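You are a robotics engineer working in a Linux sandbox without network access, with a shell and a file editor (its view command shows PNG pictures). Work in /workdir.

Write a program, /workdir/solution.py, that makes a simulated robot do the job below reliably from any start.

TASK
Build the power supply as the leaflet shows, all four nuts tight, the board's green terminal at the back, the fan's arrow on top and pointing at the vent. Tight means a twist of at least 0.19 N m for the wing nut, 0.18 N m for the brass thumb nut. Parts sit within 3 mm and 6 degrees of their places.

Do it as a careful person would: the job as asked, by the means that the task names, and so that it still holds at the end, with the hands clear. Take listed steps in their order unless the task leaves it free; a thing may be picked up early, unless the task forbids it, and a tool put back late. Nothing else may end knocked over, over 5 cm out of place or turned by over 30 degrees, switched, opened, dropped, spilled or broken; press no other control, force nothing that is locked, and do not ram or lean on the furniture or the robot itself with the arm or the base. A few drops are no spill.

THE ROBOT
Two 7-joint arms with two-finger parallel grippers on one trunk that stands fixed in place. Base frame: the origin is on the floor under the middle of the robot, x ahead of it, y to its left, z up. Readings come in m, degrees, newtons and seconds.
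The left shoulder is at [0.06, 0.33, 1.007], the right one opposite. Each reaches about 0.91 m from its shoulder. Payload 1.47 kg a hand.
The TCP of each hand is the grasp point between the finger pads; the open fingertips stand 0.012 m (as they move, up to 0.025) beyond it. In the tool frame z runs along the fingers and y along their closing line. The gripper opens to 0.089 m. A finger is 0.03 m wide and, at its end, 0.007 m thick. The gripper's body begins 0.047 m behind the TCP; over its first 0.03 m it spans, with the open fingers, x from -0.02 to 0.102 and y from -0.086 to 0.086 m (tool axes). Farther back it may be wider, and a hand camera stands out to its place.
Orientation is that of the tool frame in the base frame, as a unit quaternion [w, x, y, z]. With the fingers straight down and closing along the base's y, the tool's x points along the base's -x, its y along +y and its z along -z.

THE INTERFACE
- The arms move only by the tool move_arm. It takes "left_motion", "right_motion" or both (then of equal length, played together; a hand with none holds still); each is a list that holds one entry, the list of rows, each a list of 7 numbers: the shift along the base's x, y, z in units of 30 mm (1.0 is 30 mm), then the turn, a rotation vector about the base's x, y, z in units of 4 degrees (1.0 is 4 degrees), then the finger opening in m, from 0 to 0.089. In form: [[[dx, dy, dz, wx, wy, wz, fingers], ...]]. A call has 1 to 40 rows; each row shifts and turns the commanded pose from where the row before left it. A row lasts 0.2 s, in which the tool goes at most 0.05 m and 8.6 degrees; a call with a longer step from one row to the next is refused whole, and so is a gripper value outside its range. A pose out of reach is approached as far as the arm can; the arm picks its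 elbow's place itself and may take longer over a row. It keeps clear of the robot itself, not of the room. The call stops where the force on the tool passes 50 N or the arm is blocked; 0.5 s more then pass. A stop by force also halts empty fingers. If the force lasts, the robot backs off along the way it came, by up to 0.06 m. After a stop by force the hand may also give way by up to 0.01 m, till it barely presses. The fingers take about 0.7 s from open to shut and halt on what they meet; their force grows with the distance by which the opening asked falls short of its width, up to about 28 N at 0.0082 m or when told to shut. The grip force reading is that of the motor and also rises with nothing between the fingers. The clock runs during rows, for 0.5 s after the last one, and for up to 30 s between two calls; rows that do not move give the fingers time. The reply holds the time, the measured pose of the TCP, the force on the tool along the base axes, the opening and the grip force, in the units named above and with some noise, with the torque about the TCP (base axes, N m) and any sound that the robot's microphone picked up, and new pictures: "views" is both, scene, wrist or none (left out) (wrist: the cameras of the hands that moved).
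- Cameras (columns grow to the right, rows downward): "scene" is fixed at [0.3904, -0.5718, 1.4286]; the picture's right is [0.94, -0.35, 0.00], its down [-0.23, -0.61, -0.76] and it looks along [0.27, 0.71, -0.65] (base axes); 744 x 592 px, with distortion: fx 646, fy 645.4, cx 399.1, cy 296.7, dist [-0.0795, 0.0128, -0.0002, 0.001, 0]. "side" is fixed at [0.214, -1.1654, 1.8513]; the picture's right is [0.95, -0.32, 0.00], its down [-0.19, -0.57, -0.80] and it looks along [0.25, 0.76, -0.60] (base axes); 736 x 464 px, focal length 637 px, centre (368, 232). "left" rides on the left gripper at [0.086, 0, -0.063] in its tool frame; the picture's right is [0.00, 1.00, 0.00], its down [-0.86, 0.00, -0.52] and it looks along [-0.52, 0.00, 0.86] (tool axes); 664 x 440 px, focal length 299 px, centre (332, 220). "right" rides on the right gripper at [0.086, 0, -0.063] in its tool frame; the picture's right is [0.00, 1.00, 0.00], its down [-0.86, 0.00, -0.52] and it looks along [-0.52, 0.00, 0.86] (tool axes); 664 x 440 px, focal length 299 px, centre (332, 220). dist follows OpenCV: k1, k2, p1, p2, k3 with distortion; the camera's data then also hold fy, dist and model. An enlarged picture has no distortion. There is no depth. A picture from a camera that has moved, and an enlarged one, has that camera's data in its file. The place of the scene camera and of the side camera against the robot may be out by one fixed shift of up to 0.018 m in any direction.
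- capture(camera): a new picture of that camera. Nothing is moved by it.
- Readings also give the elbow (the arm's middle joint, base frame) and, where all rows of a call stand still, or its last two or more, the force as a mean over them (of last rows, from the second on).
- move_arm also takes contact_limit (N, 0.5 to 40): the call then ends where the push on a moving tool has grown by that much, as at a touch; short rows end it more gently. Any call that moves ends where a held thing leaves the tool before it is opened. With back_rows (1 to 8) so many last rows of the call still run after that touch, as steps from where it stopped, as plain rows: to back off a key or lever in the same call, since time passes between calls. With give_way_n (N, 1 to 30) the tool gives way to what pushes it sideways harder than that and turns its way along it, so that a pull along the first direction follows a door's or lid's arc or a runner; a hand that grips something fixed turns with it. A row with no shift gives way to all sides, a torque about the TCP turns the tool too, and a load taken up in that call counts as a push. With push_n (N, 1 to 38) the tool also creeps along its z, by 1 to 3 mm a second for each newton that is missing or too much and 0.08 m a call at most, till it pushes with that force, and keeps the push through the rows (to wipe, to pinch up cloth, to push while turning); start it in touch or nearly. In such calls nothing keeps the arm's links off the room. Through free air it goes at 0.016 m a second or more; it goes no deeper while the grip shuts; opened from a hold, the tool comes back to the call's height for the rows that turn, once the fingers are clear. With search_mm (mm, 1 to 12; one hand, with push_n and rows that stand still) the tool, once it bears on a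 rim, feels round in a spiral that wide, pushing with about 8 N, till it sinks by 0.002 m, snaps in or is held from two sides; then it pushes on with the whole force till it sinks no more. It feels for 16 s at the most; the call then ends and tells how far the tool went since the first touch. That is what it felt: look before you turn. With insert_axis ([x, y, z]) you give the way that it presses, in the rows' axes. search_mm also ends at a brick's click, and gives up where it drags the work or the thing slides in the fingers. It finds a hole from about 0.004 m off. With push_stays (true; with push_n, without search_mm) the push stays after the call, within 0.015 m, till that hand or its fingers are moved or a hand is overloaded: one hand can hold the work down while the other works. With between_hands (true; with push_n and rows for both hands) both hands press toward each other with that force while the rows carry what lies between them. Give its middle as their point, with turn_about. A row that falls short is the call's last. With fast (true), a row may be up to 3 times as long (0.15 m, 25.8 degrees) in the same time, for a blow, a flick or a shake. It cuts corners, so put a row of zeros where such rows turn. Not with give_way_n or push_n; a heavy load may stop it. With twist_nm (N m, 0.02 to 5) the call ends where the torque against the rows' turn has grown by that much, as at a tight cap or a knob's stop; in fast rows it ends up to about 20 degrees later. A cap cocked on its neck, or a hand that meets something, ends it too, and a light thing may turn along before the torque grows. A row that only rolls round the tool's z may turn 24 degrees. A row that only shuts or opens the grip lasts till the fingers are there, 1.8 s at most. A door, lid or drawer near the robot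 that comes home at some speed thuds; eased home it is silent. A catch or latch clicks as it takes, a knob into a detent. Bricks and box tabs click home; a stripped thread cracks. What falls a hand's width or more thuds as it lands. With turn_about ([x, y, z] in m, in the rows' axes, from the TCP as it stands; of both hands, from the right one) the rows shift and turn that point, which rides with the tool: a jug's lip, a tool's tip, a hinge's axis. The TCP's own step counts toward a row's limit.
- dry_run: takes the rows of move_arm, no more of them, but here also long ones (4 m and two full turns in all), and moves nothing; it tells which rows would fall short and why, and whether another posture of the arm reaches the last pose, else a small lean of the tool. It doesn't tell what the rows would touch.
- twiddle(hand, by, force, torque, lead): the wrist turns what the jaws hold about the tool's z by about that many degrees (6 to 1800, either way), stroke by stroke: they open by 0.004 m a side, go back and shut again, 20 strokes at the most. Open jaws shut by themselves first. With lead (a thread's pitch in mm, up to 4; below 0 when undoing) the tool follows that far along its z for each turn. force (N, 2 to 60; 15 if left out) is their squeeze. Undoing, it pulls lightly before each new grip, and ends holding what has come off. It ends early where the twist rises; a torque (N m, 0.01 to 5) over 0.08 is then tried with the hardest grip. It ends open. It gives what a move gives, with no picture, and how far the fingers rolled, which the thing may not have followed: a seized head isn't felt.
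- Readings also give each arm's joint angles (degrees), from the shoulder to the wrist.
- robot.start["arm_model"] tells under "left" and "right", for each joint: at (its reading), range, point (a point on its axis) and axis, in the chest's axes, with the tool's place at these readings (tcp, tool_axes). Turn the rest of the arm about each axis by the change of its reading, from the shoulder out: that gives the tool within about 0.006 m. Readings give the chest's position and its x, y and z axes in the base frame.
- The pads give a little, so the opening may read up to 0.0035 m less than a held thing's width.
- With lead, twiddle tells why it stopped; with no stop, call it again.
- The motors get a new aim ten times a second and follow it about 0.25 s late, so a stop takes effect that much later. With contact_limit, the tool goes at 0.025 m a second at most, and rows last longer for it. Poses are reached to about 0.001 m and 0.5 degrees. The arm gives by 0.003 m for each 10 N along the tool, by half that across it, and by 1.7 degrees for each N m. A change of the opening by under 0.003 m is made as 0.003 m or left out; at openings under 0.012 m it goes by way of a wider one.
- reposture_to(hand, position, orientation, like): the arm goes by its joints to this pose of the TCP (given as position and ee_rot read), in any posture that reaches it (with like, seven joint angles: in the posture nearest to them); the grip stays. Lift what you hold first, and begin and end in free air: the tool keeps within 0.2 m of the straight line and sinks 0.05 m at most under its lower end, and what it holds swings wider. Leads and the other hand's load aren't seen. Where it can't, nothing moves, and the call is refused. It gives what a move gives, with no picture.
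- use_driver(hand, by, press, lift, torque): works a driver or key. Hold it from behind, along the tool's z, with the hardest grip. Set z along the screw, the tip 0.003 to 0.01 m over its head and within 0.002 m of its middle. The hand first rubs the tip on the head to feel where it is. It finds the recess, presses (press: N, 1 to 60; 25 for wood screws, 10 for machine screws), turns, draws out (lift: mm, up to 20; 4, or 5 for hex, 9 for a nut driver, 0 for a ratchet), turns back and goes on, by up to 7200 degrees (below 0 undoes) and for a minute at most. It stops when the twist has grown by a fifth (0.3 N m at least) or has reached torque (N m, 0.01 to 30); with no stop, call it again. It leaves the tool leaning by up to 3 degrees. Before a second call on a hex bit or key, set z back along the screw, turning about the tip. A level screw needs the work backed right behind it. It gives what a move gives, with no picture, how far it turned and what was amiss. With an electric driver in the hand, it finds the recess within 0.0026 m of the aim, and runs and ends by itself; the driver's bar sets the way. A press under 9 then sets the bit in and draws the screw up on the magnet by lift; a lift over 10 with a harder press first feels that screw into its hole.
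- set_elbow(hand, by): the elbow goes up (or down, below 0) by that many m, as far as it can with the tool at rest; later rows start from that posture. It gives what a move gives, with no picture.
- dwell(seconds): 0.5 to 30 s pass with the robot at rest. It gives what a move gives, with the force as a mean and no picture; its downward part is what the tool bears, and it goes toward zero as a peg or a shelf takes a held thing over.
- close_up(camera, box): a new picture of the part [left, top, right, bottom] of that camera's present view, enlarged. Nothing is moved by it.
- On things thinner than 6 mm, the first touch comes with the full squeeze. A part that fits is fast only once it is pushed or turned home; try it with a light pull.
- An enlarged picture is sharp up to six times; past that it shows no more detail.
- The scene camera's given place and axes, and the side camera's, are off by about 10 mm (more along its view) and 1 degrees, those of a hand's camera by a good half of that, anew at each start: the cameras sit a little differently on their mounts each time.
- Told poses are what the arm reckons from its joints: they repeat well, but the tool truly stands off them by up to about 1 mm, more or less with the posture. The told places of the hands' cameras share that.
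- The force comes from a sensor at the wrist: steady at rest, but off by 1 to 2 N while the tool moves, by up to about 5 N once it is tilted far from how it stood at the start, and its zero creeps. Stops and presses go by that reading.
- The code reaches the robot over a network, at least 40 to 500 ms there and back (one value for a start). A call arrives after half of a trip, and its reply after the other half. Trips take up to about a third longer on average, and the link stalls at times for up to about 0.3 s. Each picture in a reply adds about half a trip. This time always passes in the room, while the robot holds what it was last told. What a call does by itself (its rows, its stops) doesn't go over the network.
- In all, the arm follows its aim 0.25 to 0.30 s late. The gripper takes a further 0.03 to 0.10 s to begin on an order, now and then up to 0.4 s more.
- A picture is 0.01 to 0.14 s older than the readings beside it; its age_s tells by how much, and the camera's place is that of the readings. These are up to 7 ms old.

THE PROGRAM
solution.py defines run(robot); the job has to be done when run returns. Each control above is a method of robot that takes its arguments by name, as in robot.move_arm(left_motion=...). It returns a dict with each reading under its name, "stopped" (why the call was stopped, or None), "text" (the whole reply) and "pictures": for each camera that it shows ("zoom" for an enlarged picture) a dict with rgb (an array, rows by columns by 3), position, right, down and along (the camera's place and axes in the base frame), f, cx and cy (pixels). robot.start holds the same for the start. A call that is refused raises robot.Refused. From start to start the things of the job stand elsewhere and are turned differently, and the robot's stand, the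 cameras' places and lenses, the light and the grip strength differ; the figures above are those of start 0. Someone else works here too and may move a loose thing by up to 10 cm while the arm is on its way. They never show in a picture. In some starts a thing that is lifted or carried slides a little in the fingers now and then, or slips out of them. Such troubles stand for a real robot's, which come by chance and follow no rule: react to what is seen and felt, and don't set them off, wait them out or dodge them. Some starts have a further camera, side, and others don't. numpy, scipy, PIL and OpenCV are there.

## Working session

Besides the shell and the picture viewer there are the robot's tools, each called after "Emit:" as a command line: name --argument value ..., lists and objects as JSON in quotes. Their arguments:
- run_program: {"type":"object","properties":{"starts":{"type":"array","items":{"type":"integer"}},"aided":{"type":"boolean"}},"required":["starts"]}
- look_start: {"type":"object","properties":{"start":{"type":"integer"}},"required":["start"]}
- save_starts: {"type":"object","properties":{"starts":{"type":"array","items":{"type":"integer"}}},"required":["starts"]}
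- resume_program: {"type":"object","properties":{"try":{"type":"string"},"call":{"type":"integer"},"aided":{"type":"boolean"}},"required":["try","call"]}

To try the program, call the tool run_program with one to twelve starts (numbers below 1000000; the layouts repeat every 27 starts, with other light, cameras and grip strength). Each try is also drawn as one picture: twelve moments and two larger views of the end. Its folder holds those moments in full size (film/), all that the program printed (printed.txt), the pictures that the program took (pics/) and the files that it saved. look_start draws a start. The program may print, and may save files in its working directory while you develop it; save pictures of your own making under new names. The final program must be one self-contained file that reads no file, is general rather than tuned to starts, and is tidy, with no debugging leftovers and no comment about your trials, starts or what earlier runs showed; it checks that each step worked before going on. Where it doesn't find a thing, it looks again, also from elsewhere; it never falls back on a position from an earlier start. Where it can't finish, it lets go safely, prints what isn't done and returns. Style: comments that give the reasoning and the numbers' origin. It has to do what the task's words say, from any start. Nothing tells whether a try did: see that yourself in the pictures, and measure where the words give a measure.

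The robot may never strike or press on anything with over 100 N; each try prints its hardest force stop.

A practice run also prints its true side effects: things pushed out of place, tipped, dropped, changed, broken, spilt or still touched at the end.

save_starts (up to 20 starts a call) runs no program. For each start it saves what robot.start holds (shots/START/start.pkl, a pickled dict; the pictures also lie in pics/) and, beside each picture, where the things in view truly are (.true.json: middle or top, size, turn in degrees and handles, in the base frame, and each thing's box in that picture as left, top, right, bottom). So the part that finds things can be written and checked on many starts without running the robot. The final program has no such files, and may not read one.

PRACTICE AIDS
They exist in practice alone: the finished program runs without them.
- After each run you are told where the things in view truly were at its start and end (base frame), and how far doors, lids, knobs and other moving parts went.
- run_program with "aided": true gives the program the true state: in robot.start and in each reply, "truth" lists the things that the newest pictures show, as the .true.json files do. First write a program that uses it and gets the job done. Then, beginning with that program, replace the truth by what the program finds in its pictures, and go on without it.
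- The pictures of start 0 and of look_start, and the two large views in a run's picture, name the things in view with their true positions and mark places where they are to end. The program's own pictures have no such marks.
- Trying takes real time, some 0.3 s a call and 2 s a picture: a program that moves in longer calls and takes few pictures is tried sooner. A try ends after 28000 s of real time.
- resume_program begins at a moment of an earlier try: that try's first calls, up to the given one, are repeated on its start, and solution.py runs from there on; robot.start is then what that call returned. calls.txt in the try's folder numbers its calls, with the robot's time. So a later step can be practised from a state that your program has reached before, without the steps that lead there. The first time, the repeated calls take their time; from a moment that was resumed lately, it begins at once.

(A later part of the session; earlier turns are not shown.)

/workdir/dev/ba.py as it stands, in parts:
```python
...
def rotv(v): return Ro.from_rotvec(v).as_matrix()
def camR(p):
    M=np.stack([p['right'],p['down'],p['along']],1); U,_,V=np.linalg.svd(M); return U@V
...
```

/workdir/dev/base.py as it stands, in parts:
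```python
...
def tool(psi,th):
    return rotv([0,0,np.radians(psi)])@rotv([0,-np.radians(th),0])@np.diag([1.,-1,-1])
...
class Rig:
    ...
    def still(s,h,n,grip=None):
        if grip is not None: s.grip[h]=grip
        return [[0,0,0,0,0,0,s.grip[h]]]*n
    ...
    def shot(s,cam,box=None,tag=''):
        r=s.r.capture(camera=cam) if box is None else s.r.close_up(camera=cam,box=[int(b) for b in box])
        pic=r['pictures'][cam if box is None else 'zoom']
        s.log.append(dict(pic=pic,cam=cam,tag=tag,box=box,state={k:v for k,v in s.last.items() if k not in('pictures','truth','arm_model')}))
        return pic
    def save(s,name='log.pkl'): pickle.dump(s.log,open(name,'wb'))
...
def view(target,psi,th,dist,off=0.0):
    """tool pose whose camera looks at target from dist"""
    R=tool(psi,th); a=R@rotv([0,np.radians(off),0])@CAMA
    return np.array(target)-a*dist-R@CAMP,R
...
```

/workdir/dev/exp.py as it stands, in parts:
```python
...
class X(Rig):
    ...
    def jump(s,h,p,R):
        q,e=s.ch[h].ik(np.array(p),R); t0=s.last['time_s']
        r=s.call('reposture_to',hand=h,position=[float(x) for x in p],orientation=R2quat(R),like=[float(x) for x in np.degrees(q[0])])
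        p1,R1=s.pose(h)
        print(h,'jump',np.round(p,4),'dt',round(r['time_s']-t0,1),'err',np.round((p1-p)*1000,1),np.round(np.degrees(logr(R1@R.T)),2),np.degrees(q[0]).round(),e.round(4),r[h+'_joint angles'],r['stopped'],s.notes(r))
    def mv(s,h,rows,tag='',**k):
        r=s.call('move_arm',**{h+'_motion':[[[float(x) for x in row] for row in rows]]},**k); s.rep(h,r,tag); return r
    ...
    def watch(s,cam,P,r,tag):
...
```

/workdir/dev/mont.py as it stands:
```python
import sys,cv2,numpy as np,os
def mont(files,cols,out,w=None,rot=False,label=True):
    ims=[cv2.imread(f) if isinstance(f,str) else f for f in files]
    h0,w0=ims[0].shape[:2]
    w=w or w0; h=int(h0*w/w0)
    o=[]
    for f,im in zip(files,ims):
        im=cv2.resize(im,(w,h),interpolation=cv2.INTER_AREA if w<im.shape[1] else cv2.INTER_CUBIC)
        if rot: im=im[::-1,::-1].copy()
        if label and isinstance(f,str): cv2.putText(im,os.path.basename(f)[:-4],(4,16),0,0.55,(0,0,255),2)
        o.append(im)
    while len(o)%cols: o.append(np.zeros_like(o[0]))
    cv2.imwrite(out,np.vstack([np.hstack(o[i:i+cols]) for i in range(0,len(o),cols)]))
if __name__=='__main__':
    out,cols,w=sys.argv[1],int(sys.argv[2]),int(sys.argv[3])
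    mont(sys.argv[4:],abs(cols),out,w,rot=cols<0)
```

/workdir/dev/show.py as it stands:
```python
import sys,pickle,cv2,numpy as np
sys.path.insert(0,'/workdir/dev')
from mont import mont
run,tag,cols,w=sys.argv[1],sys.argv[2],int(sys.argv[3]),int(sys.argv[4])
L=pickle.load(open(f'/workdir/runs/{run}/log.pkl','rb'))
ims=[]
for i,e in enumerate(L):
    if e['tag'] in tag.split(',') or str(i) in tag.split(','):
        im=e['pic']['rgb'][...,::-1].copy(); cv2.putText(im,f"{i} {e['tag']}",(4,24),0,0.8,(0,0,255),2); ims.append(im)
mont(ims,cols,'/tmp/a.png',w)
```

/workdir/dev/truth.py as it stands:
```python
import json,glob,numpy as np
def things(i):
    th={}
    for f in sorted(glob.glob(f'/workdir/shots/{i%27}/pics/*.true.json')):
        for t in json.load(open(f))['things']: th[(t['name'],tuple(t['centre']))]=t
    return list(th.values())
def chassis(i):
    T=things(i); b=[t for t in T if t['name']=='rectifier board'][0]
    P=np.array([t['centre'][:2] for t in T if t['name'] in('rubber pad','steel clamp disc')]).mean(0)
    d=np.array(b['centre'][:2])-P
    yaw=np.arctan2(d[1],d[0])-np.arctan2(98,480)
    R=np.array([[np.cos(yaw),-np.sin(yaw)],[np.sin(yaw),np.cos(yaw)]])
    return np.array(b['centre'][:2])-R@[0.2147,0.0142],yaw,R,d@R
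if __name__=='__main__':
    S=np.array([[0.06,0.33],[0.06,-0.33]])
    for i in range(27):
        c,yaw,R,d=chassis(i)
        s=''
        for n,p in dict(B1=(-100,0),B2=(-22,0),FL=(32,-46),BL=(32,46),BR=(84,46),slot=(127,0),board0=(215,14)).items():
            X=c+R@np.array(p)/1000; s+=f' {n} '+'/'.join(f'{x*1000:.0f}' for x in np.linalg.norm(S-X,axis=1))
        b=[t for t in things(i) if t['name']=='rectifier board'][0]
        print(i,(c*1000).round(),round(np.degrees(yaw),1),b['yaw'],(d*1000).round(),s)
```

```bash
cd /workdir; cut -c1-420 $(ls -d runs/* | tail -1)/log.txt
```

```text
right jump [ 0.516 -0.123  0.832] dt 3.6 err [ 0.3  0.1 -0.3] [0.   0.   0.27] [ 24.  16.  -0. 120.   0.  44.  -6.] [0.] [24.6, 16.4, -0.1, 120.1, 0.1, 43.5, -5.9] None []
[[0.2, 0.2, -0.1], [0.2, 0.2, -0.1], [0.2, 0.2, -0.1], [0.2, 0.2, -0.1], [-0.4, 1.1, -0.3], [-0.4, 1.1, -0.3], [-0.4, 1.1, -0.2], [-0.4, 1.1, -0.3], [-0.4, 1.1, -0.3], [0.2, 2.5, -0.0], [0.2, 2.5, -0.0], [0.2, 2.5, -0.0]]
[[0.2, 2.5, -0.0], [0.2, 2.5, -0.0], [0.2, 2.5, -0.0], [0.2, 2.5, -0.0], [1.2, 3.0, -0.2], [1.2, 2.2, -0.1], [1.1, 2.3, -0.1], [1.1, 2.3, -0.1], [1.1, 2.3, -0.1], [2.2, 2.7, -0.3], [2.1, 2.7, -0.4], [2.1, 2.7, -0.4]]
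right go [ 0.516 -0.123  0.781] err mm [0.3 0.  0.6] deg [0.   0.   0.13] F [0.4, 0.1, -0.2] None []
shut t 34.5 p [ 516.3 -123.   781.8] psi 30.1 F [0.49, 0.2, -0.07] T [-0.05, 0.08, 0.0] w 0.0232 27.9 None []
right go [ 0.516 -0.123  0.872] err mm [ 0.1 -0.1 -0.1] deg [0.   0.   0.13] F [0.3, 0.1, -0.3] None []
right jump [ 0.6055 -0.0354  0.865 ] dt 3.7 err [-0.4  0.2 -0.4] [ 0.   0.  -0.1] [  28.   35.    0.   86.   -0.   60. -142.] [0.] [28.0, 34.6, 0.5, 86.0, -0.4, 59.5, -141.3] None []
right go [ 0.6055 -0.0354  0.818 ] err mm [ 0.3 -0.4  0.2] deg [ 0.   0.  -0.1] F [-0.1, 0.0, -0.1] None []
base t 42.8 p [605.8 -35.8 818.4] psi 169.9 F [0.01, 0.03, -0.24] T [-0.02, 0.0, 0.0] w 0.0232 27.7 None []
down t 46.1 p [605.5 -35.6 812.3] psi 169.9 F [-0.1, 0.2, 0.0] T [-0.06, 0.09, 0.0] w 0.0232 28.0 stopped in row 13 (right hand): the force on the tool changed by as much as was asked; the commanded pose now lies on the row's line, as far along as the tool got []
base t 47.5 p [605.5 -35.6 812.2] psi 169.9 F [-0.03, 0.6, -0.1] T [-0.13, 0.03, 0.02] w 0.0232 27.7 None []
turn t 49.4 p [605.5 -35.6 812.2] psi 146.2 F [-0.62, 0.18, -0.23] T [-0.05, -0.05, -0.03] w 0.0232 27.8 None []
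turn t 51.4 p [605.5 -35.6 812.1] psi 122.3 F [-0.33, 0.56, -0.29] T [-0.03, -0.02, -0.03] w 0.0232 28.0 None []
turn t 53.3 p [605.5 -35.7 812. ] psi 98.4 F [-0.3, 0.01, 0.15] T [-0.07, -0.04, -0.02] w 0.0232 28.1 None []
turn t 55.3 p [605.5 -35.6 812. ] psi 74.3 F [-0.52, 0.09, 0.06] T [-0.02, -0.12, -0.02] w 0.0232 27.7 None []
turn t 57.2 p [605.5 -35.6 811.9] psi 50.1 F [0.34, 0.81, -2.65] T [-0.06, -0.02, -0.02] w 0.0232 28.3 None []
turn t 59.2 p [605.5 -35.6 811.9] psi 26.3 F [-0.23, 0.12, -2.66] T [0.01, -0.11, -0.03] w 0.0232 28.1 None []
turn t 61.2 p [605.5 -35.6 811.8] psi 2.3 F [-0.17, 0.41, -2.96] T [0.0, -0.06, -0.03] w 0.0232 28.2 None []
turn t 63.2 p [605.3 -35.7 811.7] psi -22.0 F [-0.48, 0.54, -3.51] T [-0.04, -0.09, -0.02] w 0.0232 28.2 None []
turn t 65.2 p [605.3 -35.7 811.7] psi -45.8 F [-0.3, 0.43, -3.48] T [-0.08, -0.04, -0.03] w 0.0232 28.0 None []
turn t 67.1 p [605.3 -35.7 811.6] psi -70.0 F [-0.16, 0.06, -3.3] T [-0.05, -0.08, -0.02] w 0.0232 27.6 None []
turn t 69.1 p [605.3 -35.8 811.5] psi -93.9 F [-0.04, 0.56, -3.12] T [-0.04, -0.05, -0.02] w 0.0232 28.1 None []
turn t 71.0 p [605.3 -35.8 811.5] psi -117.9 F [-0.36, 0.39, -3.25] T [-0.01, -0.06, -0.03] w 0.0232 27.5 None []
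up t 72.6 p [605.3 -35.8 811.5] psi -117.9 F [0.47, 0.71, -5.3] T [-0.07, -0.05, -0.02] w 0.0232 28.0 None []
up t 74.2 p [605.4 -35.8 811.7] psi -117.9 F [0.94, 0.88, -7.89] T [-0.05, -0.02, -0.02] w 0.0232 27.9 None []
up t 75.7 p [605.7 -35.8 812.4] psi -117.9 F [0.81, 0.79, -8.34] T [-0.03, 0.04, -0.01] w 0.0232 27.5 None []
dn t 77.4 p [605.3 -35.8 811.5] psi -117.9 F [-2.65, -0.57, -3.94] T [-0.02, 0.02, -0.02] w 0.0232 28.0 None []
left jump [0.547  0.1252 0.8688] dt 3.4 err [-0.7 -0.2 -0.1] [-0.12 -0.26  0.  ] [  -6.   26.    5.  131.  104.   77. -159.] [0.] [-6.8, 26.2, 5.4, 131.4, 104.2, 76.6, -159.0] None []
twiddle t 127.9 p [605.6 -35.7 810.8] psi -117.7 F [-0.15, 0.51, 0.0] T [-0.05, -0.03, -0.01] w 0.0357 0.0 None []
twiddle t 175.8 p [605.7 -36.1 808.8] psi -117.6 F [-0.52, 0.38, -0.01] T [-0.06, -0.06, -0.01] w 0.0357 0.1 None []
twiddle t 228.6 p [605.6 -36.3 808. ] psi -41.0 F [0.12, 0.7, -0.15] T [-0.12, 0.03, -0.01] w 0.0357 0.0 the twist at the wrist rose to the torque asked for []
```

```bash
cd /workdir; cat > solution.py <<'EOF'
import sys
sys.path.insert(0,'/workdir/dev')
from exp import *
def run(robot):
    g=X(robot); h='right'
    P=np.array([0.52,-0.15,0.86])
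    g.jump('left',*view(P+[0,0,0.06],-90,115,0.36))
    for psi,w in ((0,0.089),(90,0.089),(90,0.03),(0,0.03),(135,0.03)):
        g.jump(h,P,tool(psi,0)); g.mv(h,g.still(h,4,w))
        g.watch('left',P+[0,0,0.11],0.17,'w'); g.watch('left',P+[0,0,0.02],0.055,'z')
    g.jump('left',[0.45,0.35,0.98],tool(0,20))
    for h,P in (('right',[0.52,-0.2,0.82]),('left',[0.54,0.1,0.83])):
        g.jump(h,P,tool(10 if h=='right' else -10,10))
        for w in (0.089,0.05,0.016):
            g.mv(h,g.still(h,6,w))
            g.shot(h,[140,187,524,440],'f')
            g.shot(h,[270,230,394,312] if w<0.02 else [140,240,300,346],'fz')
        g.jump(h,np.array(P)+[0,0,0.15],tool(0,10))
    g.save()
EOF
```

```text
(no output)
```

Emit:
run_program --starts '[0]'

```text
start 0: the program crashed; ended at 0 s after 1 calls; force stops 0; side effects: none; picture: runs/009_start0/film.png
truly, at the start (base frame, m): rubber pad middle [0.574, 0.279, 0.764], turned -88.0 degrees; ring transformer middle [0.741, 0.262, 0.768], turned 4.0 degrees; steel clamp disc middle [0.664, 0.282, 0.764], turned -88.0 degrees; rubber pad middle [0.571, 0.379, 0.764], turned -88.0 degrees; ring transformer middle [0.782, 0.483, 0.765], turned -32.0 degrees; steel clamp disc middle [0.661, 0.382, 0.764], turned -88.0 degrees; nylon spacer middle [0.548, -0.141, 0.759], turned -112.0 degrees; nylon spacer middle [0.676, -0.206, 0.759], turned -12.0 degrees; nylon spacer middle [0.556, -0.186, 0.759], turned 16.0 degrees; nylon spacer middle [0.662, -0.25, 0.759], turned 39.0 degrees; rectifier board middle [0.732, -0.146, 0.78], turned -88.0 degrees; cooling fan middle [0.852, -0.191, 0.777], turned 79.0 degrees; wing nut middle [0.534, 0.21, 0.759], turned -118.0 degrees; wing nut middle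 [0.593, 0.101, 0.759], turned -81.0 degrees; brass thumb nut middle [0.542, 0.01, 0.759], turned 118.0 degrees; brass thumb nut middle [0.555, -0.058, 0.759], turned -3.0 degrees
truly, at the end (base frame, m): rubber pad middle [0.574, 0.279, 0.764], turned -88.0 degrees; ring transformer middle [0.741, 0.262, 0.768], turned 4.0 degrees; steel clamp disc middle [0.664, 0.282, 0.764], turned -88.0 degrees; rubber pad middle [0.571, 0.379, 0.764], turned -88.0 degrees; ring transformer middle [0.782, 0.483, 0.765], turned -32.0 degrees; steel clamp disc middle [0.661, 0.382, 0.764], turned -88.0 degrees; nylon spacer middle [0.548, -0.141, 0.759], turned -112.0 degrees; nylon spacer middle [0.676, -0.206, 0.759], turned -12.0 degrees; nylon spacer middle [0.556, -0.186, 0.759], turned 16.0 degrees; nylon spacer middle [0.662, -0.25, 0.759], turned 39.0 degrees; rectifier board middle [0.732, -0.146, 0.78], turned -88.0 degrees; cooling fan middle [0.852, -0.191, 0.777], turned 79.0 degrees; wing nut middle [0.534, 0.21, 0.759], turned -118.0 degrees; wing nut middle [0.593, 0.101, 0.759], turned -81.0 degrees; brass thumb nut middle [0.542, 0.01, 0.759], turned 118.0 degrees; brass thumb nut middle [0.555, -0.058, 0.759], turned -3.0 degrees
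Traceback (most recent call last):
  File "solution.py", line 7, in run
    g.jump('left',*view(P+[0,0,0.06],-90,115,0.36))
    ~~~~~~^^^^^^^^^^^^^^^^^^^^^^^^^^^^^^^^^^^^^^^^^
  File "/workdir/dev/exp.py", line 10, in jump
    r=s.call('reposture_to',hand=h,position=[float(x) for x in p],orientation=R2quat(R),like=[float(x) for x in np.degrees(q[0])])
  File "/workdir/dev/base.py", line 16, in call
    r=getattr(s.r,name)(**k)
Refused: it found no way there; nothing moved
```

```bash
cd /workdir; R=$(ls runs | tail -1); grep jump runs/$R/log.txt | cut -c1-200; python3 dev/show.py $R w,z 4 500
```

```text
Traceback (most recent call last):
  File "/workdir/dev/show.py", line 5, in <module>
    L=pickle.load(open(f'/workdir/runs/{run}/log.pkl','rb'))
                  ~~~~^^^^^^^^^^^^^^^^^^^^^^^^^^^^^^^^^^^^^
FileNotFoundError: [Errno 2] No such file or directory: '/workdir/runs/009_start0/log.pkl'
```

View /tmp/a.png

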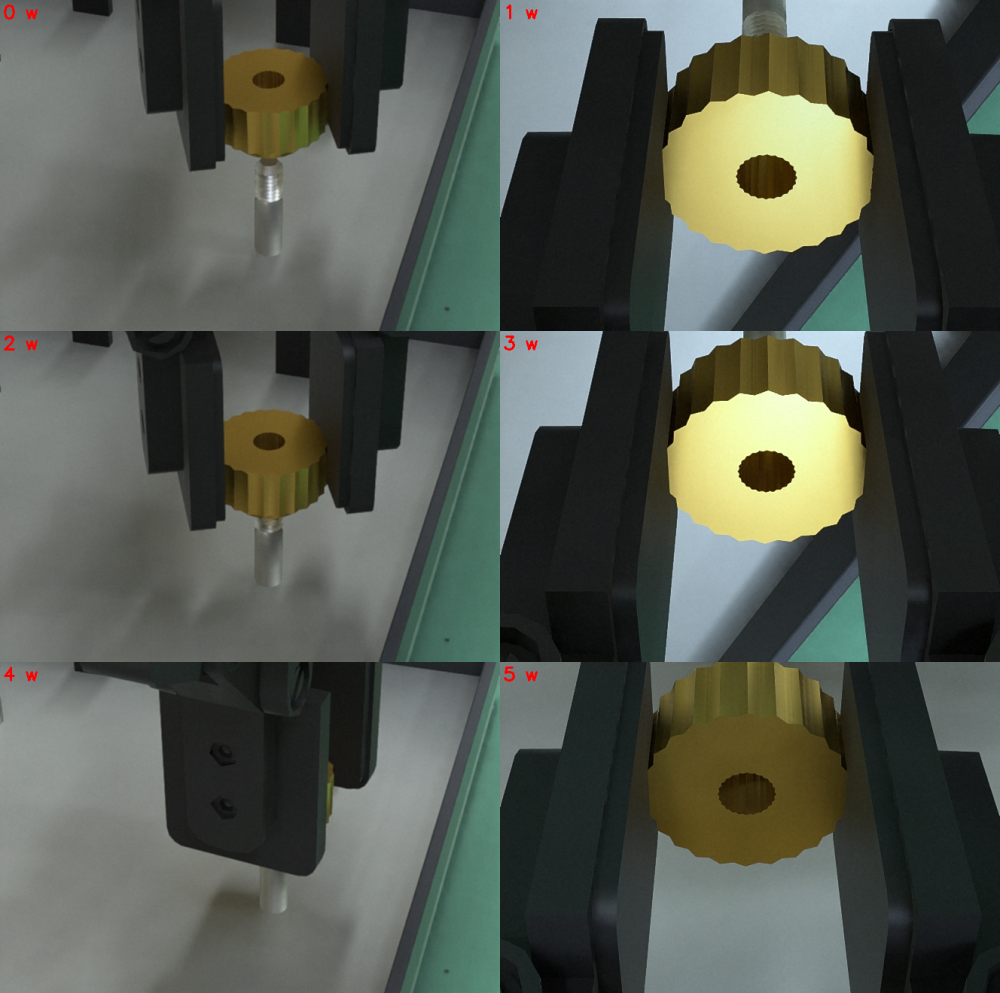

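```bash
cd /workdir; rm /tmp/a.png; python3 - <<'EOF'
s=open('solution.py').read()
s=s.replace("P=np.array([0.52,-0.15,0.86])","P=np.array([0.56,-0.2,0.86]); g.jump(h,P,tool(0,0))").replace("g.jump('left',*view(P+[0,0,0.06],-90,115,0.36))","g.jump('left',[0.56,0.1,0.85],tool(-90,88))").replace("P+[0,0,0.11],0.17","P+[0,0,0.07],0.12")
open('solution.py','w').write(s)
EOF
```

```text
(no output)
```

Emit:
run_program --starts '[0]' --aided true

```text
start 0: the program ran to its end; ended at 61 s after 45 calls; force stops 0; side effects: none; picture: runs/010_start0/film.png
truly, at the start (base frame, m): rubber pad middle [0.574, 0.279, 0.764], turned -88.0 degrees; ring transformer middle [0.741, 0.262, 0.768], turned 4.0 degrees; steel clamp disc middle [0.664, 0.282, 0.764], turned -88.0 degrees; rubber pad middle [0.571, 0.379, 0.764], turned -88.0 degrees; ring transformer middle [0.782, 0.483, 0.765], turned -32.0 degrees; steel clamp disc middle [0.661, 0.382, 0.764], turned -88.0 degrees; nylon spacer middle [0.548, -0.141, 0.759], turned -112.0 degrees; nylon spacer middle [0.676, -0.206, 0.759], turned -12.0 degrees; nylon spacer middle [0.556, -0.186, 0.759], turned 16.0 degrees; nylon spacer middle [0.662, -0.25, 0.759], turned 39.0 degrees; rectifier board middle [0.732, -0.146, 0.78], turned -88.0 degrees; cooling fan middle [0.852, -0.191, 0.777], turned 79.0 degrees; wing nut middle [0.534, 0.21, 0.759], turned -118.0 degrees; wing nut middle [0.593, 0.101, 0.759], turned -81.0 degrees; brass thumb nut middle [0.542, 0.01, 0.759], turned 118.0 degrees; brass thumb nut middle [0.555, -0.058, 0.759], turned -3.0 degrees
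truly, at the end (base frame, m): rubber pad middle [0.574, 0.279, 0.764], turned -88.0 degrees; ring transformer middle [0.741, 0.262, 0.768], turned 4.0 degrees; steel clamp disc middle [0.664, 0.282, 0.764], turned -88.0 degrees; rubber pad middle [0.571, 0.379, 0.764], turned -88.0 degrees; ring transformer middle [0.782, 0.483, 0.765], turned -32.0 degrees; steel clamp disc middle [0.661, 0.382, 0.764], turned -88.0 degrees; nylon spacer middle [0.548, -0.141, 0.759], turned -112.0 degrees; nylon spacer middle [0.676, -0.206, 0.759], turned -12.0 degrees; nylon spacer middle [0.556, -0.186, 0.759], turned 16.0 degrees; nylon spacer middle [0.662, -0.25, 0.759], turned 39.0 degrees; rectifier board middle [0.732, -0.146, 0.78], turned -88.0 degrees; cooling fan middle [0.852, -0.191, 0.777], turned 79.0 degrees; wing nut middle [0.534, 0.21, 0.759], turned -118.0 degrees; wing nut middle [0.593, 0.101, 0.759], turned -81.0 degrees; brass thumb nut middle [0.542, 0.01, 0.759], turned 118.0 degrees; brass thumb nut middle [0.555, -0.058, 0.759], turned -3.0 degrees
```

```bash
cd /workdir; R=$(ls runs | tail -1); grep jump runs/$R/log.txt | cut -c1-200; python3 dev/show.py $R w,z 4 500
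```

```text
right jump [ 0.56 -0.2   0.86] dt 4.0 err [ 0.5 -0.3 -0.3] [-0.23  0.    0.  ] [ 15.  16.   0. 115.  -0.  49.  15.] [0.] [14.1, 16.2, 0.5, 115.0, -0.4, 48.8, 14.9] None []
left jump [0.56 0.1  0.85] dt 2.9 err [0.8 0.6 0.4] [-0.17 -0.   -0.  ] [  -9.   42.    8.  110.   84.   85. -152.] [0.] [-9.9, 42.3, 9.3, 110.0, 83.5, 84.3, -151.4] None []
right jump [ 0.56 -0.2   0.86] dt 1.0 err [0.4 0.  0. ] [-0.23 -0.11  0.11] [ 15.  16.   0. 115.  -0.  49.  15.] [0.] [14.2, 16.1, 0.5, 115.1, -0.5, 48.8, 14.9] None []
right jump [ 0.56 -0.2   0.86] dt 3.4 err [-0.1 -0.1  0.2] [-0.24 -0.08  0.  ] [ 15.  16.  -0. 115.   0.  49. -75.] [0.] [12.1, 16.1, 2.7, 115.1, -1.3, 48.8, -74.4] None []
right jump [ 0.56 -0.2   0.86] dt 1.6 err [ 0.  -0.1  0.2] [-0.24 -0.08 -0.16] [ 15.  16.  -0. 115.   0.  49. -75.] [0.] [12.1, 16.1, 2.7, 115.1, -1.3, 48.8, -74.3] None []
right jump [ 0.56 -0.2   0.86] dt 3.3 err [ 0.6  0.1 -0.1] [ 0.   -0.34  0.  ] [ 15.  16.   0. 115.  -0.  49.  15.] [0.] [16.9, 16.1, -2.4, 115.2, 0.8, 48.5, 13.9] None []
right jump [ 0.56 -0.2   0.86] dt 4.2 err [ 0.1 -0.1 -0.2] [ 0.    0.   -0.03] [  15.   16.    0.  115.   -0.   49. -120.] [0.] [12.7, 16.2, 1.9, 115.0, -0.7, 48.8, -120.0] None []
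left jump [0.45 0.35 0.98] dt 4.5 err [-0.3 -0.2  0. ] [ 0.25 -0.04 -0.07] [ -3. -30.   0. 150.   2.  41.  -5.] [0.] [-3.6, -30.2, 0.3, 149.6, 1.6, 40.6, -4.4] None []
right jump [ 0.52 -0.2   0.82] dt 3.4 err [ 0.2 -0.1  0.4] [ 0.17 -0.12  0.04] [ 16.  10.  -0. 135.  -2.  25.   8.] [0.] [18.6, 9.7, -2.7, 135.5, -1.3, 24.8, 7.2] None []
right jump [ 0.52 -0.2   0.97] dt 2.1 err [ 0.2 -0.7  0.3] [0.   0.02 0.  ] [ 17.  -5.  -0. 125.  -4.  51.  19.] [0.] [19.5, -5.1, -2.6, 124.8, -4.0, 50.8, 19.1] None []
left jump [0.54 0.1  0.83] dt 2.7 err [-0.2  1.   0. ] [-0.08 -0.13  0.2 ] [ 27.  17.  -0. 123.  -5.  31.  20.] [0.] [25.2, 16.8, 0.9, 123.1, -6.2, 30.5, 21.4] None []
left jump [0.54 0.1  0.98] dt 2.1 err [ 0.4  0.2 -0.4] [ 0.01  0.13 -0.11] [ 28.   5.  -0. 111.  -6.  55.  30.] [0.] [26.5, 5.0, 0.7, 111.4, -5.6, 54.9, 30.0] None []
```

View /tmp/a.png

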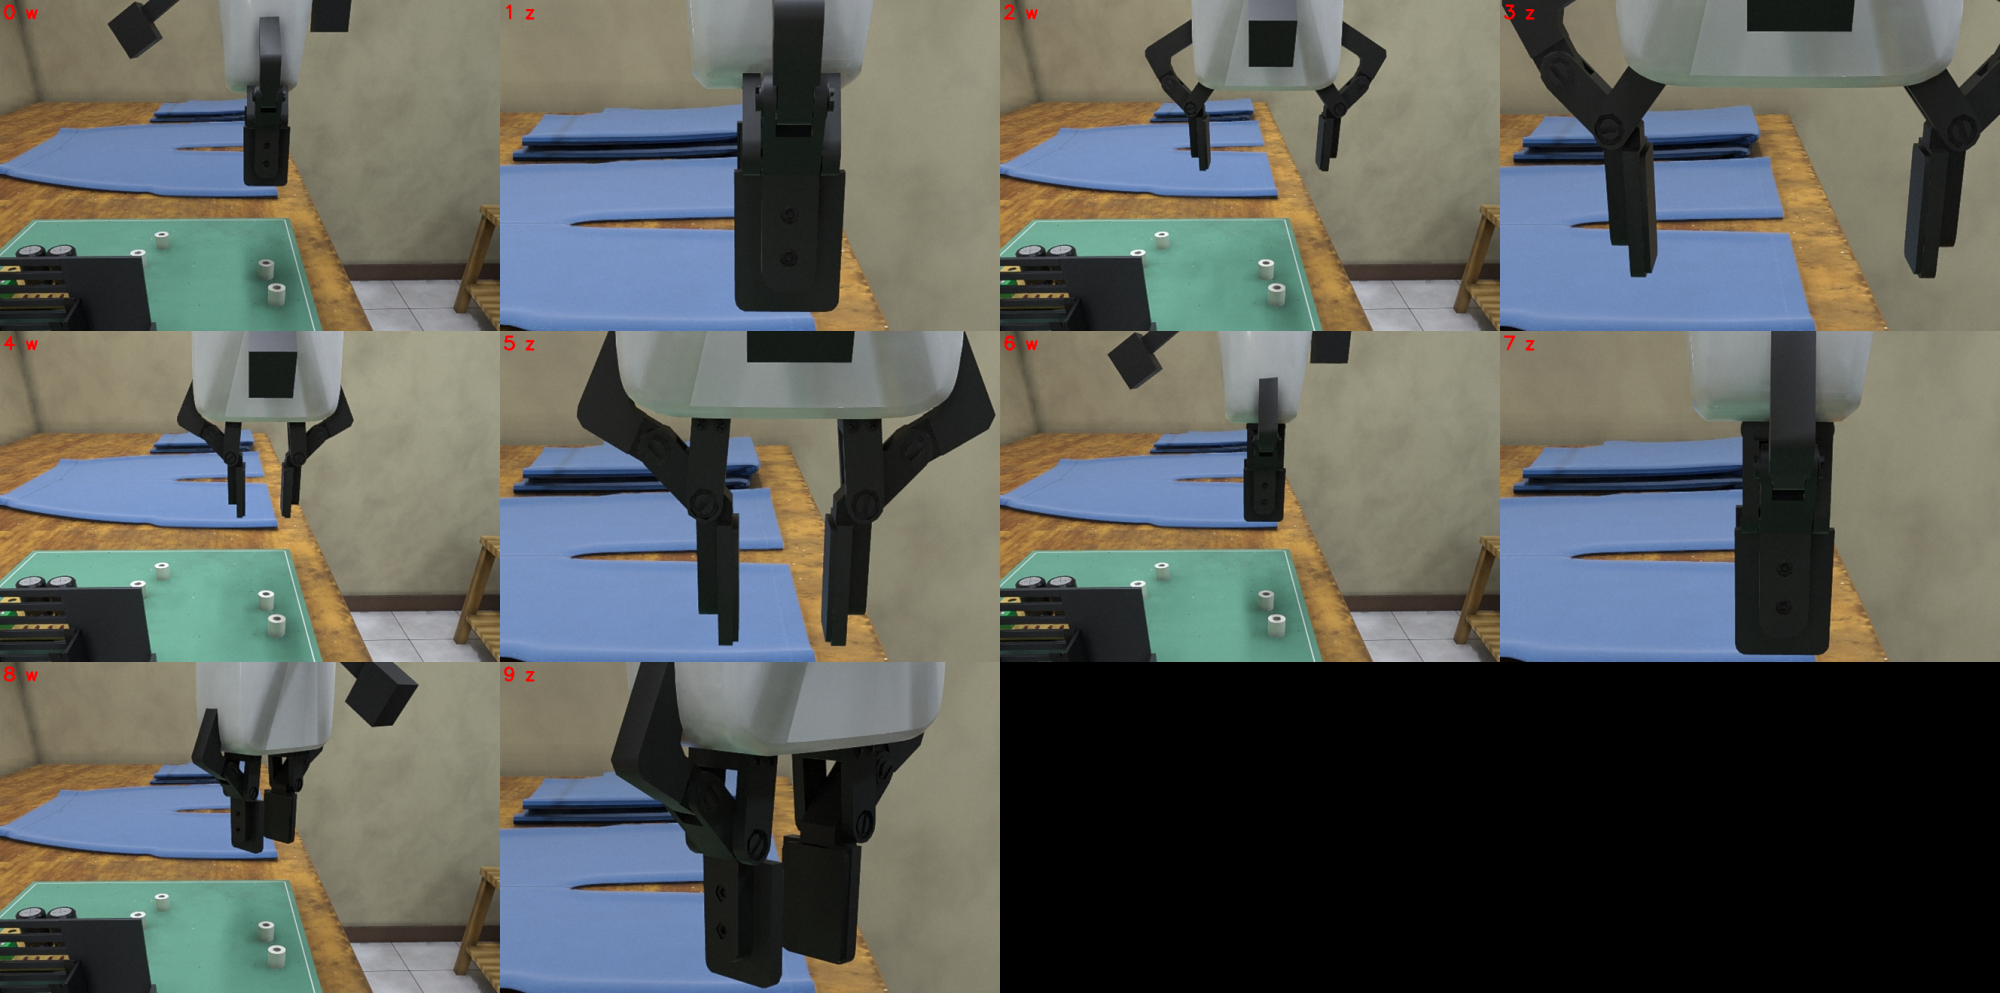

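```bash
cd /workdir; cat > /tmp/rect.py <<'EOF'
import sys; sys.path.insert(0,'/workdir/dev')
import pickle,cv2,numpy as np
from ba import camR,rotv
from scipy.spatial.transform import Rotation as Ro
L=pickle.load(open('/workdir/runs/010_start0/log.pkl','rb'))
def rect(i,ax,u0,u1,z0,z1,s,off=0):
    e=L[i]; p=e['pic']; R0=camR(p); c=p['position']+R0@np.array([-8.85,-0.9,-0.3])*1e-3; R=R0@rotv(np.array([2.9,-.8,-3.15])*1e-3)
    q=e['state']['right_ee_rot']; Rt=Ro.from_quat(q[1:]+q[:1]).as_matrix(); t=np.array(e['state']['right_position'])
    U,Z=np.meshgrid(np.arange(u0,u1,1/s),np.arange(z0,z1,1/s)); X=np.zeros(U.shape+(3,)); X[...,ax]=U; X[...,2]=Z; X[...,1-ax]=off
    d=((X/1000)@Rt.T+t-c)@R
    im=cv2.remap(p['rgb'][...,::-1],(p['cx']-.5+p['f']*d[...,0]/d[...,2]).astype('f'),(p['cy']-.5+p['f']*d[...,1]/d[...,2]).astype('f'),cv2.INTER_LINEAR)
    im=(255*(im/255.)**0.6).astype(np.uint8)
    for u in range(u0,u1,10):
        cv2.line(im,((u-u0)*s,0),((u-u0)*s,9999),(0,0,255) if u==0 else (0,200,255),1); 
        if u%20==0: cv2.putText(im,str(u),((u-u0)*s+1,12),0,0.4,(0,0,255))
    for z in range(z0,z1,10):
        cv2.line(im,(0,(z-z0)*s),(9999,(z-z0)*s),(0,0,255) if z==0 else (0,200,255),1); cv2.putText(im,str(z),(0,(z-z0)*s+11),0,0.4,(0,0,255))
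    return im
a=rect(0,0,-70,120,-100,30,4); b=rect(2,1,-100,90,-100,30,4); c=rect(5,1,-10,80,-60,30,8)[:720]; d=rect(3,1,0,100,-60,30,8)
cv2.imwrite('/tmp/a.png',np.vstack([np.hstack([a,b]),np.hstack([c,d])]))
EOF
python3 /tmp/rect.py; python3 - <<'EOF'
import sys; sys.path.insert(0,'/workdir/dev')
import pickle,cv2,numpy as np
from mont import mont
L=pickle.load(open('/workdir/runs/010_start0/log.pkl','rb'))
ims=[(255*(L[i]['pic']['rgb'][...,::-1]/255.)**0.6).astype(np.uint8) for i in (10,11,12,14,15,16)]
mont(ims,3,'/tmp/b.png',560)
EOF
```

```text
(no output)
```

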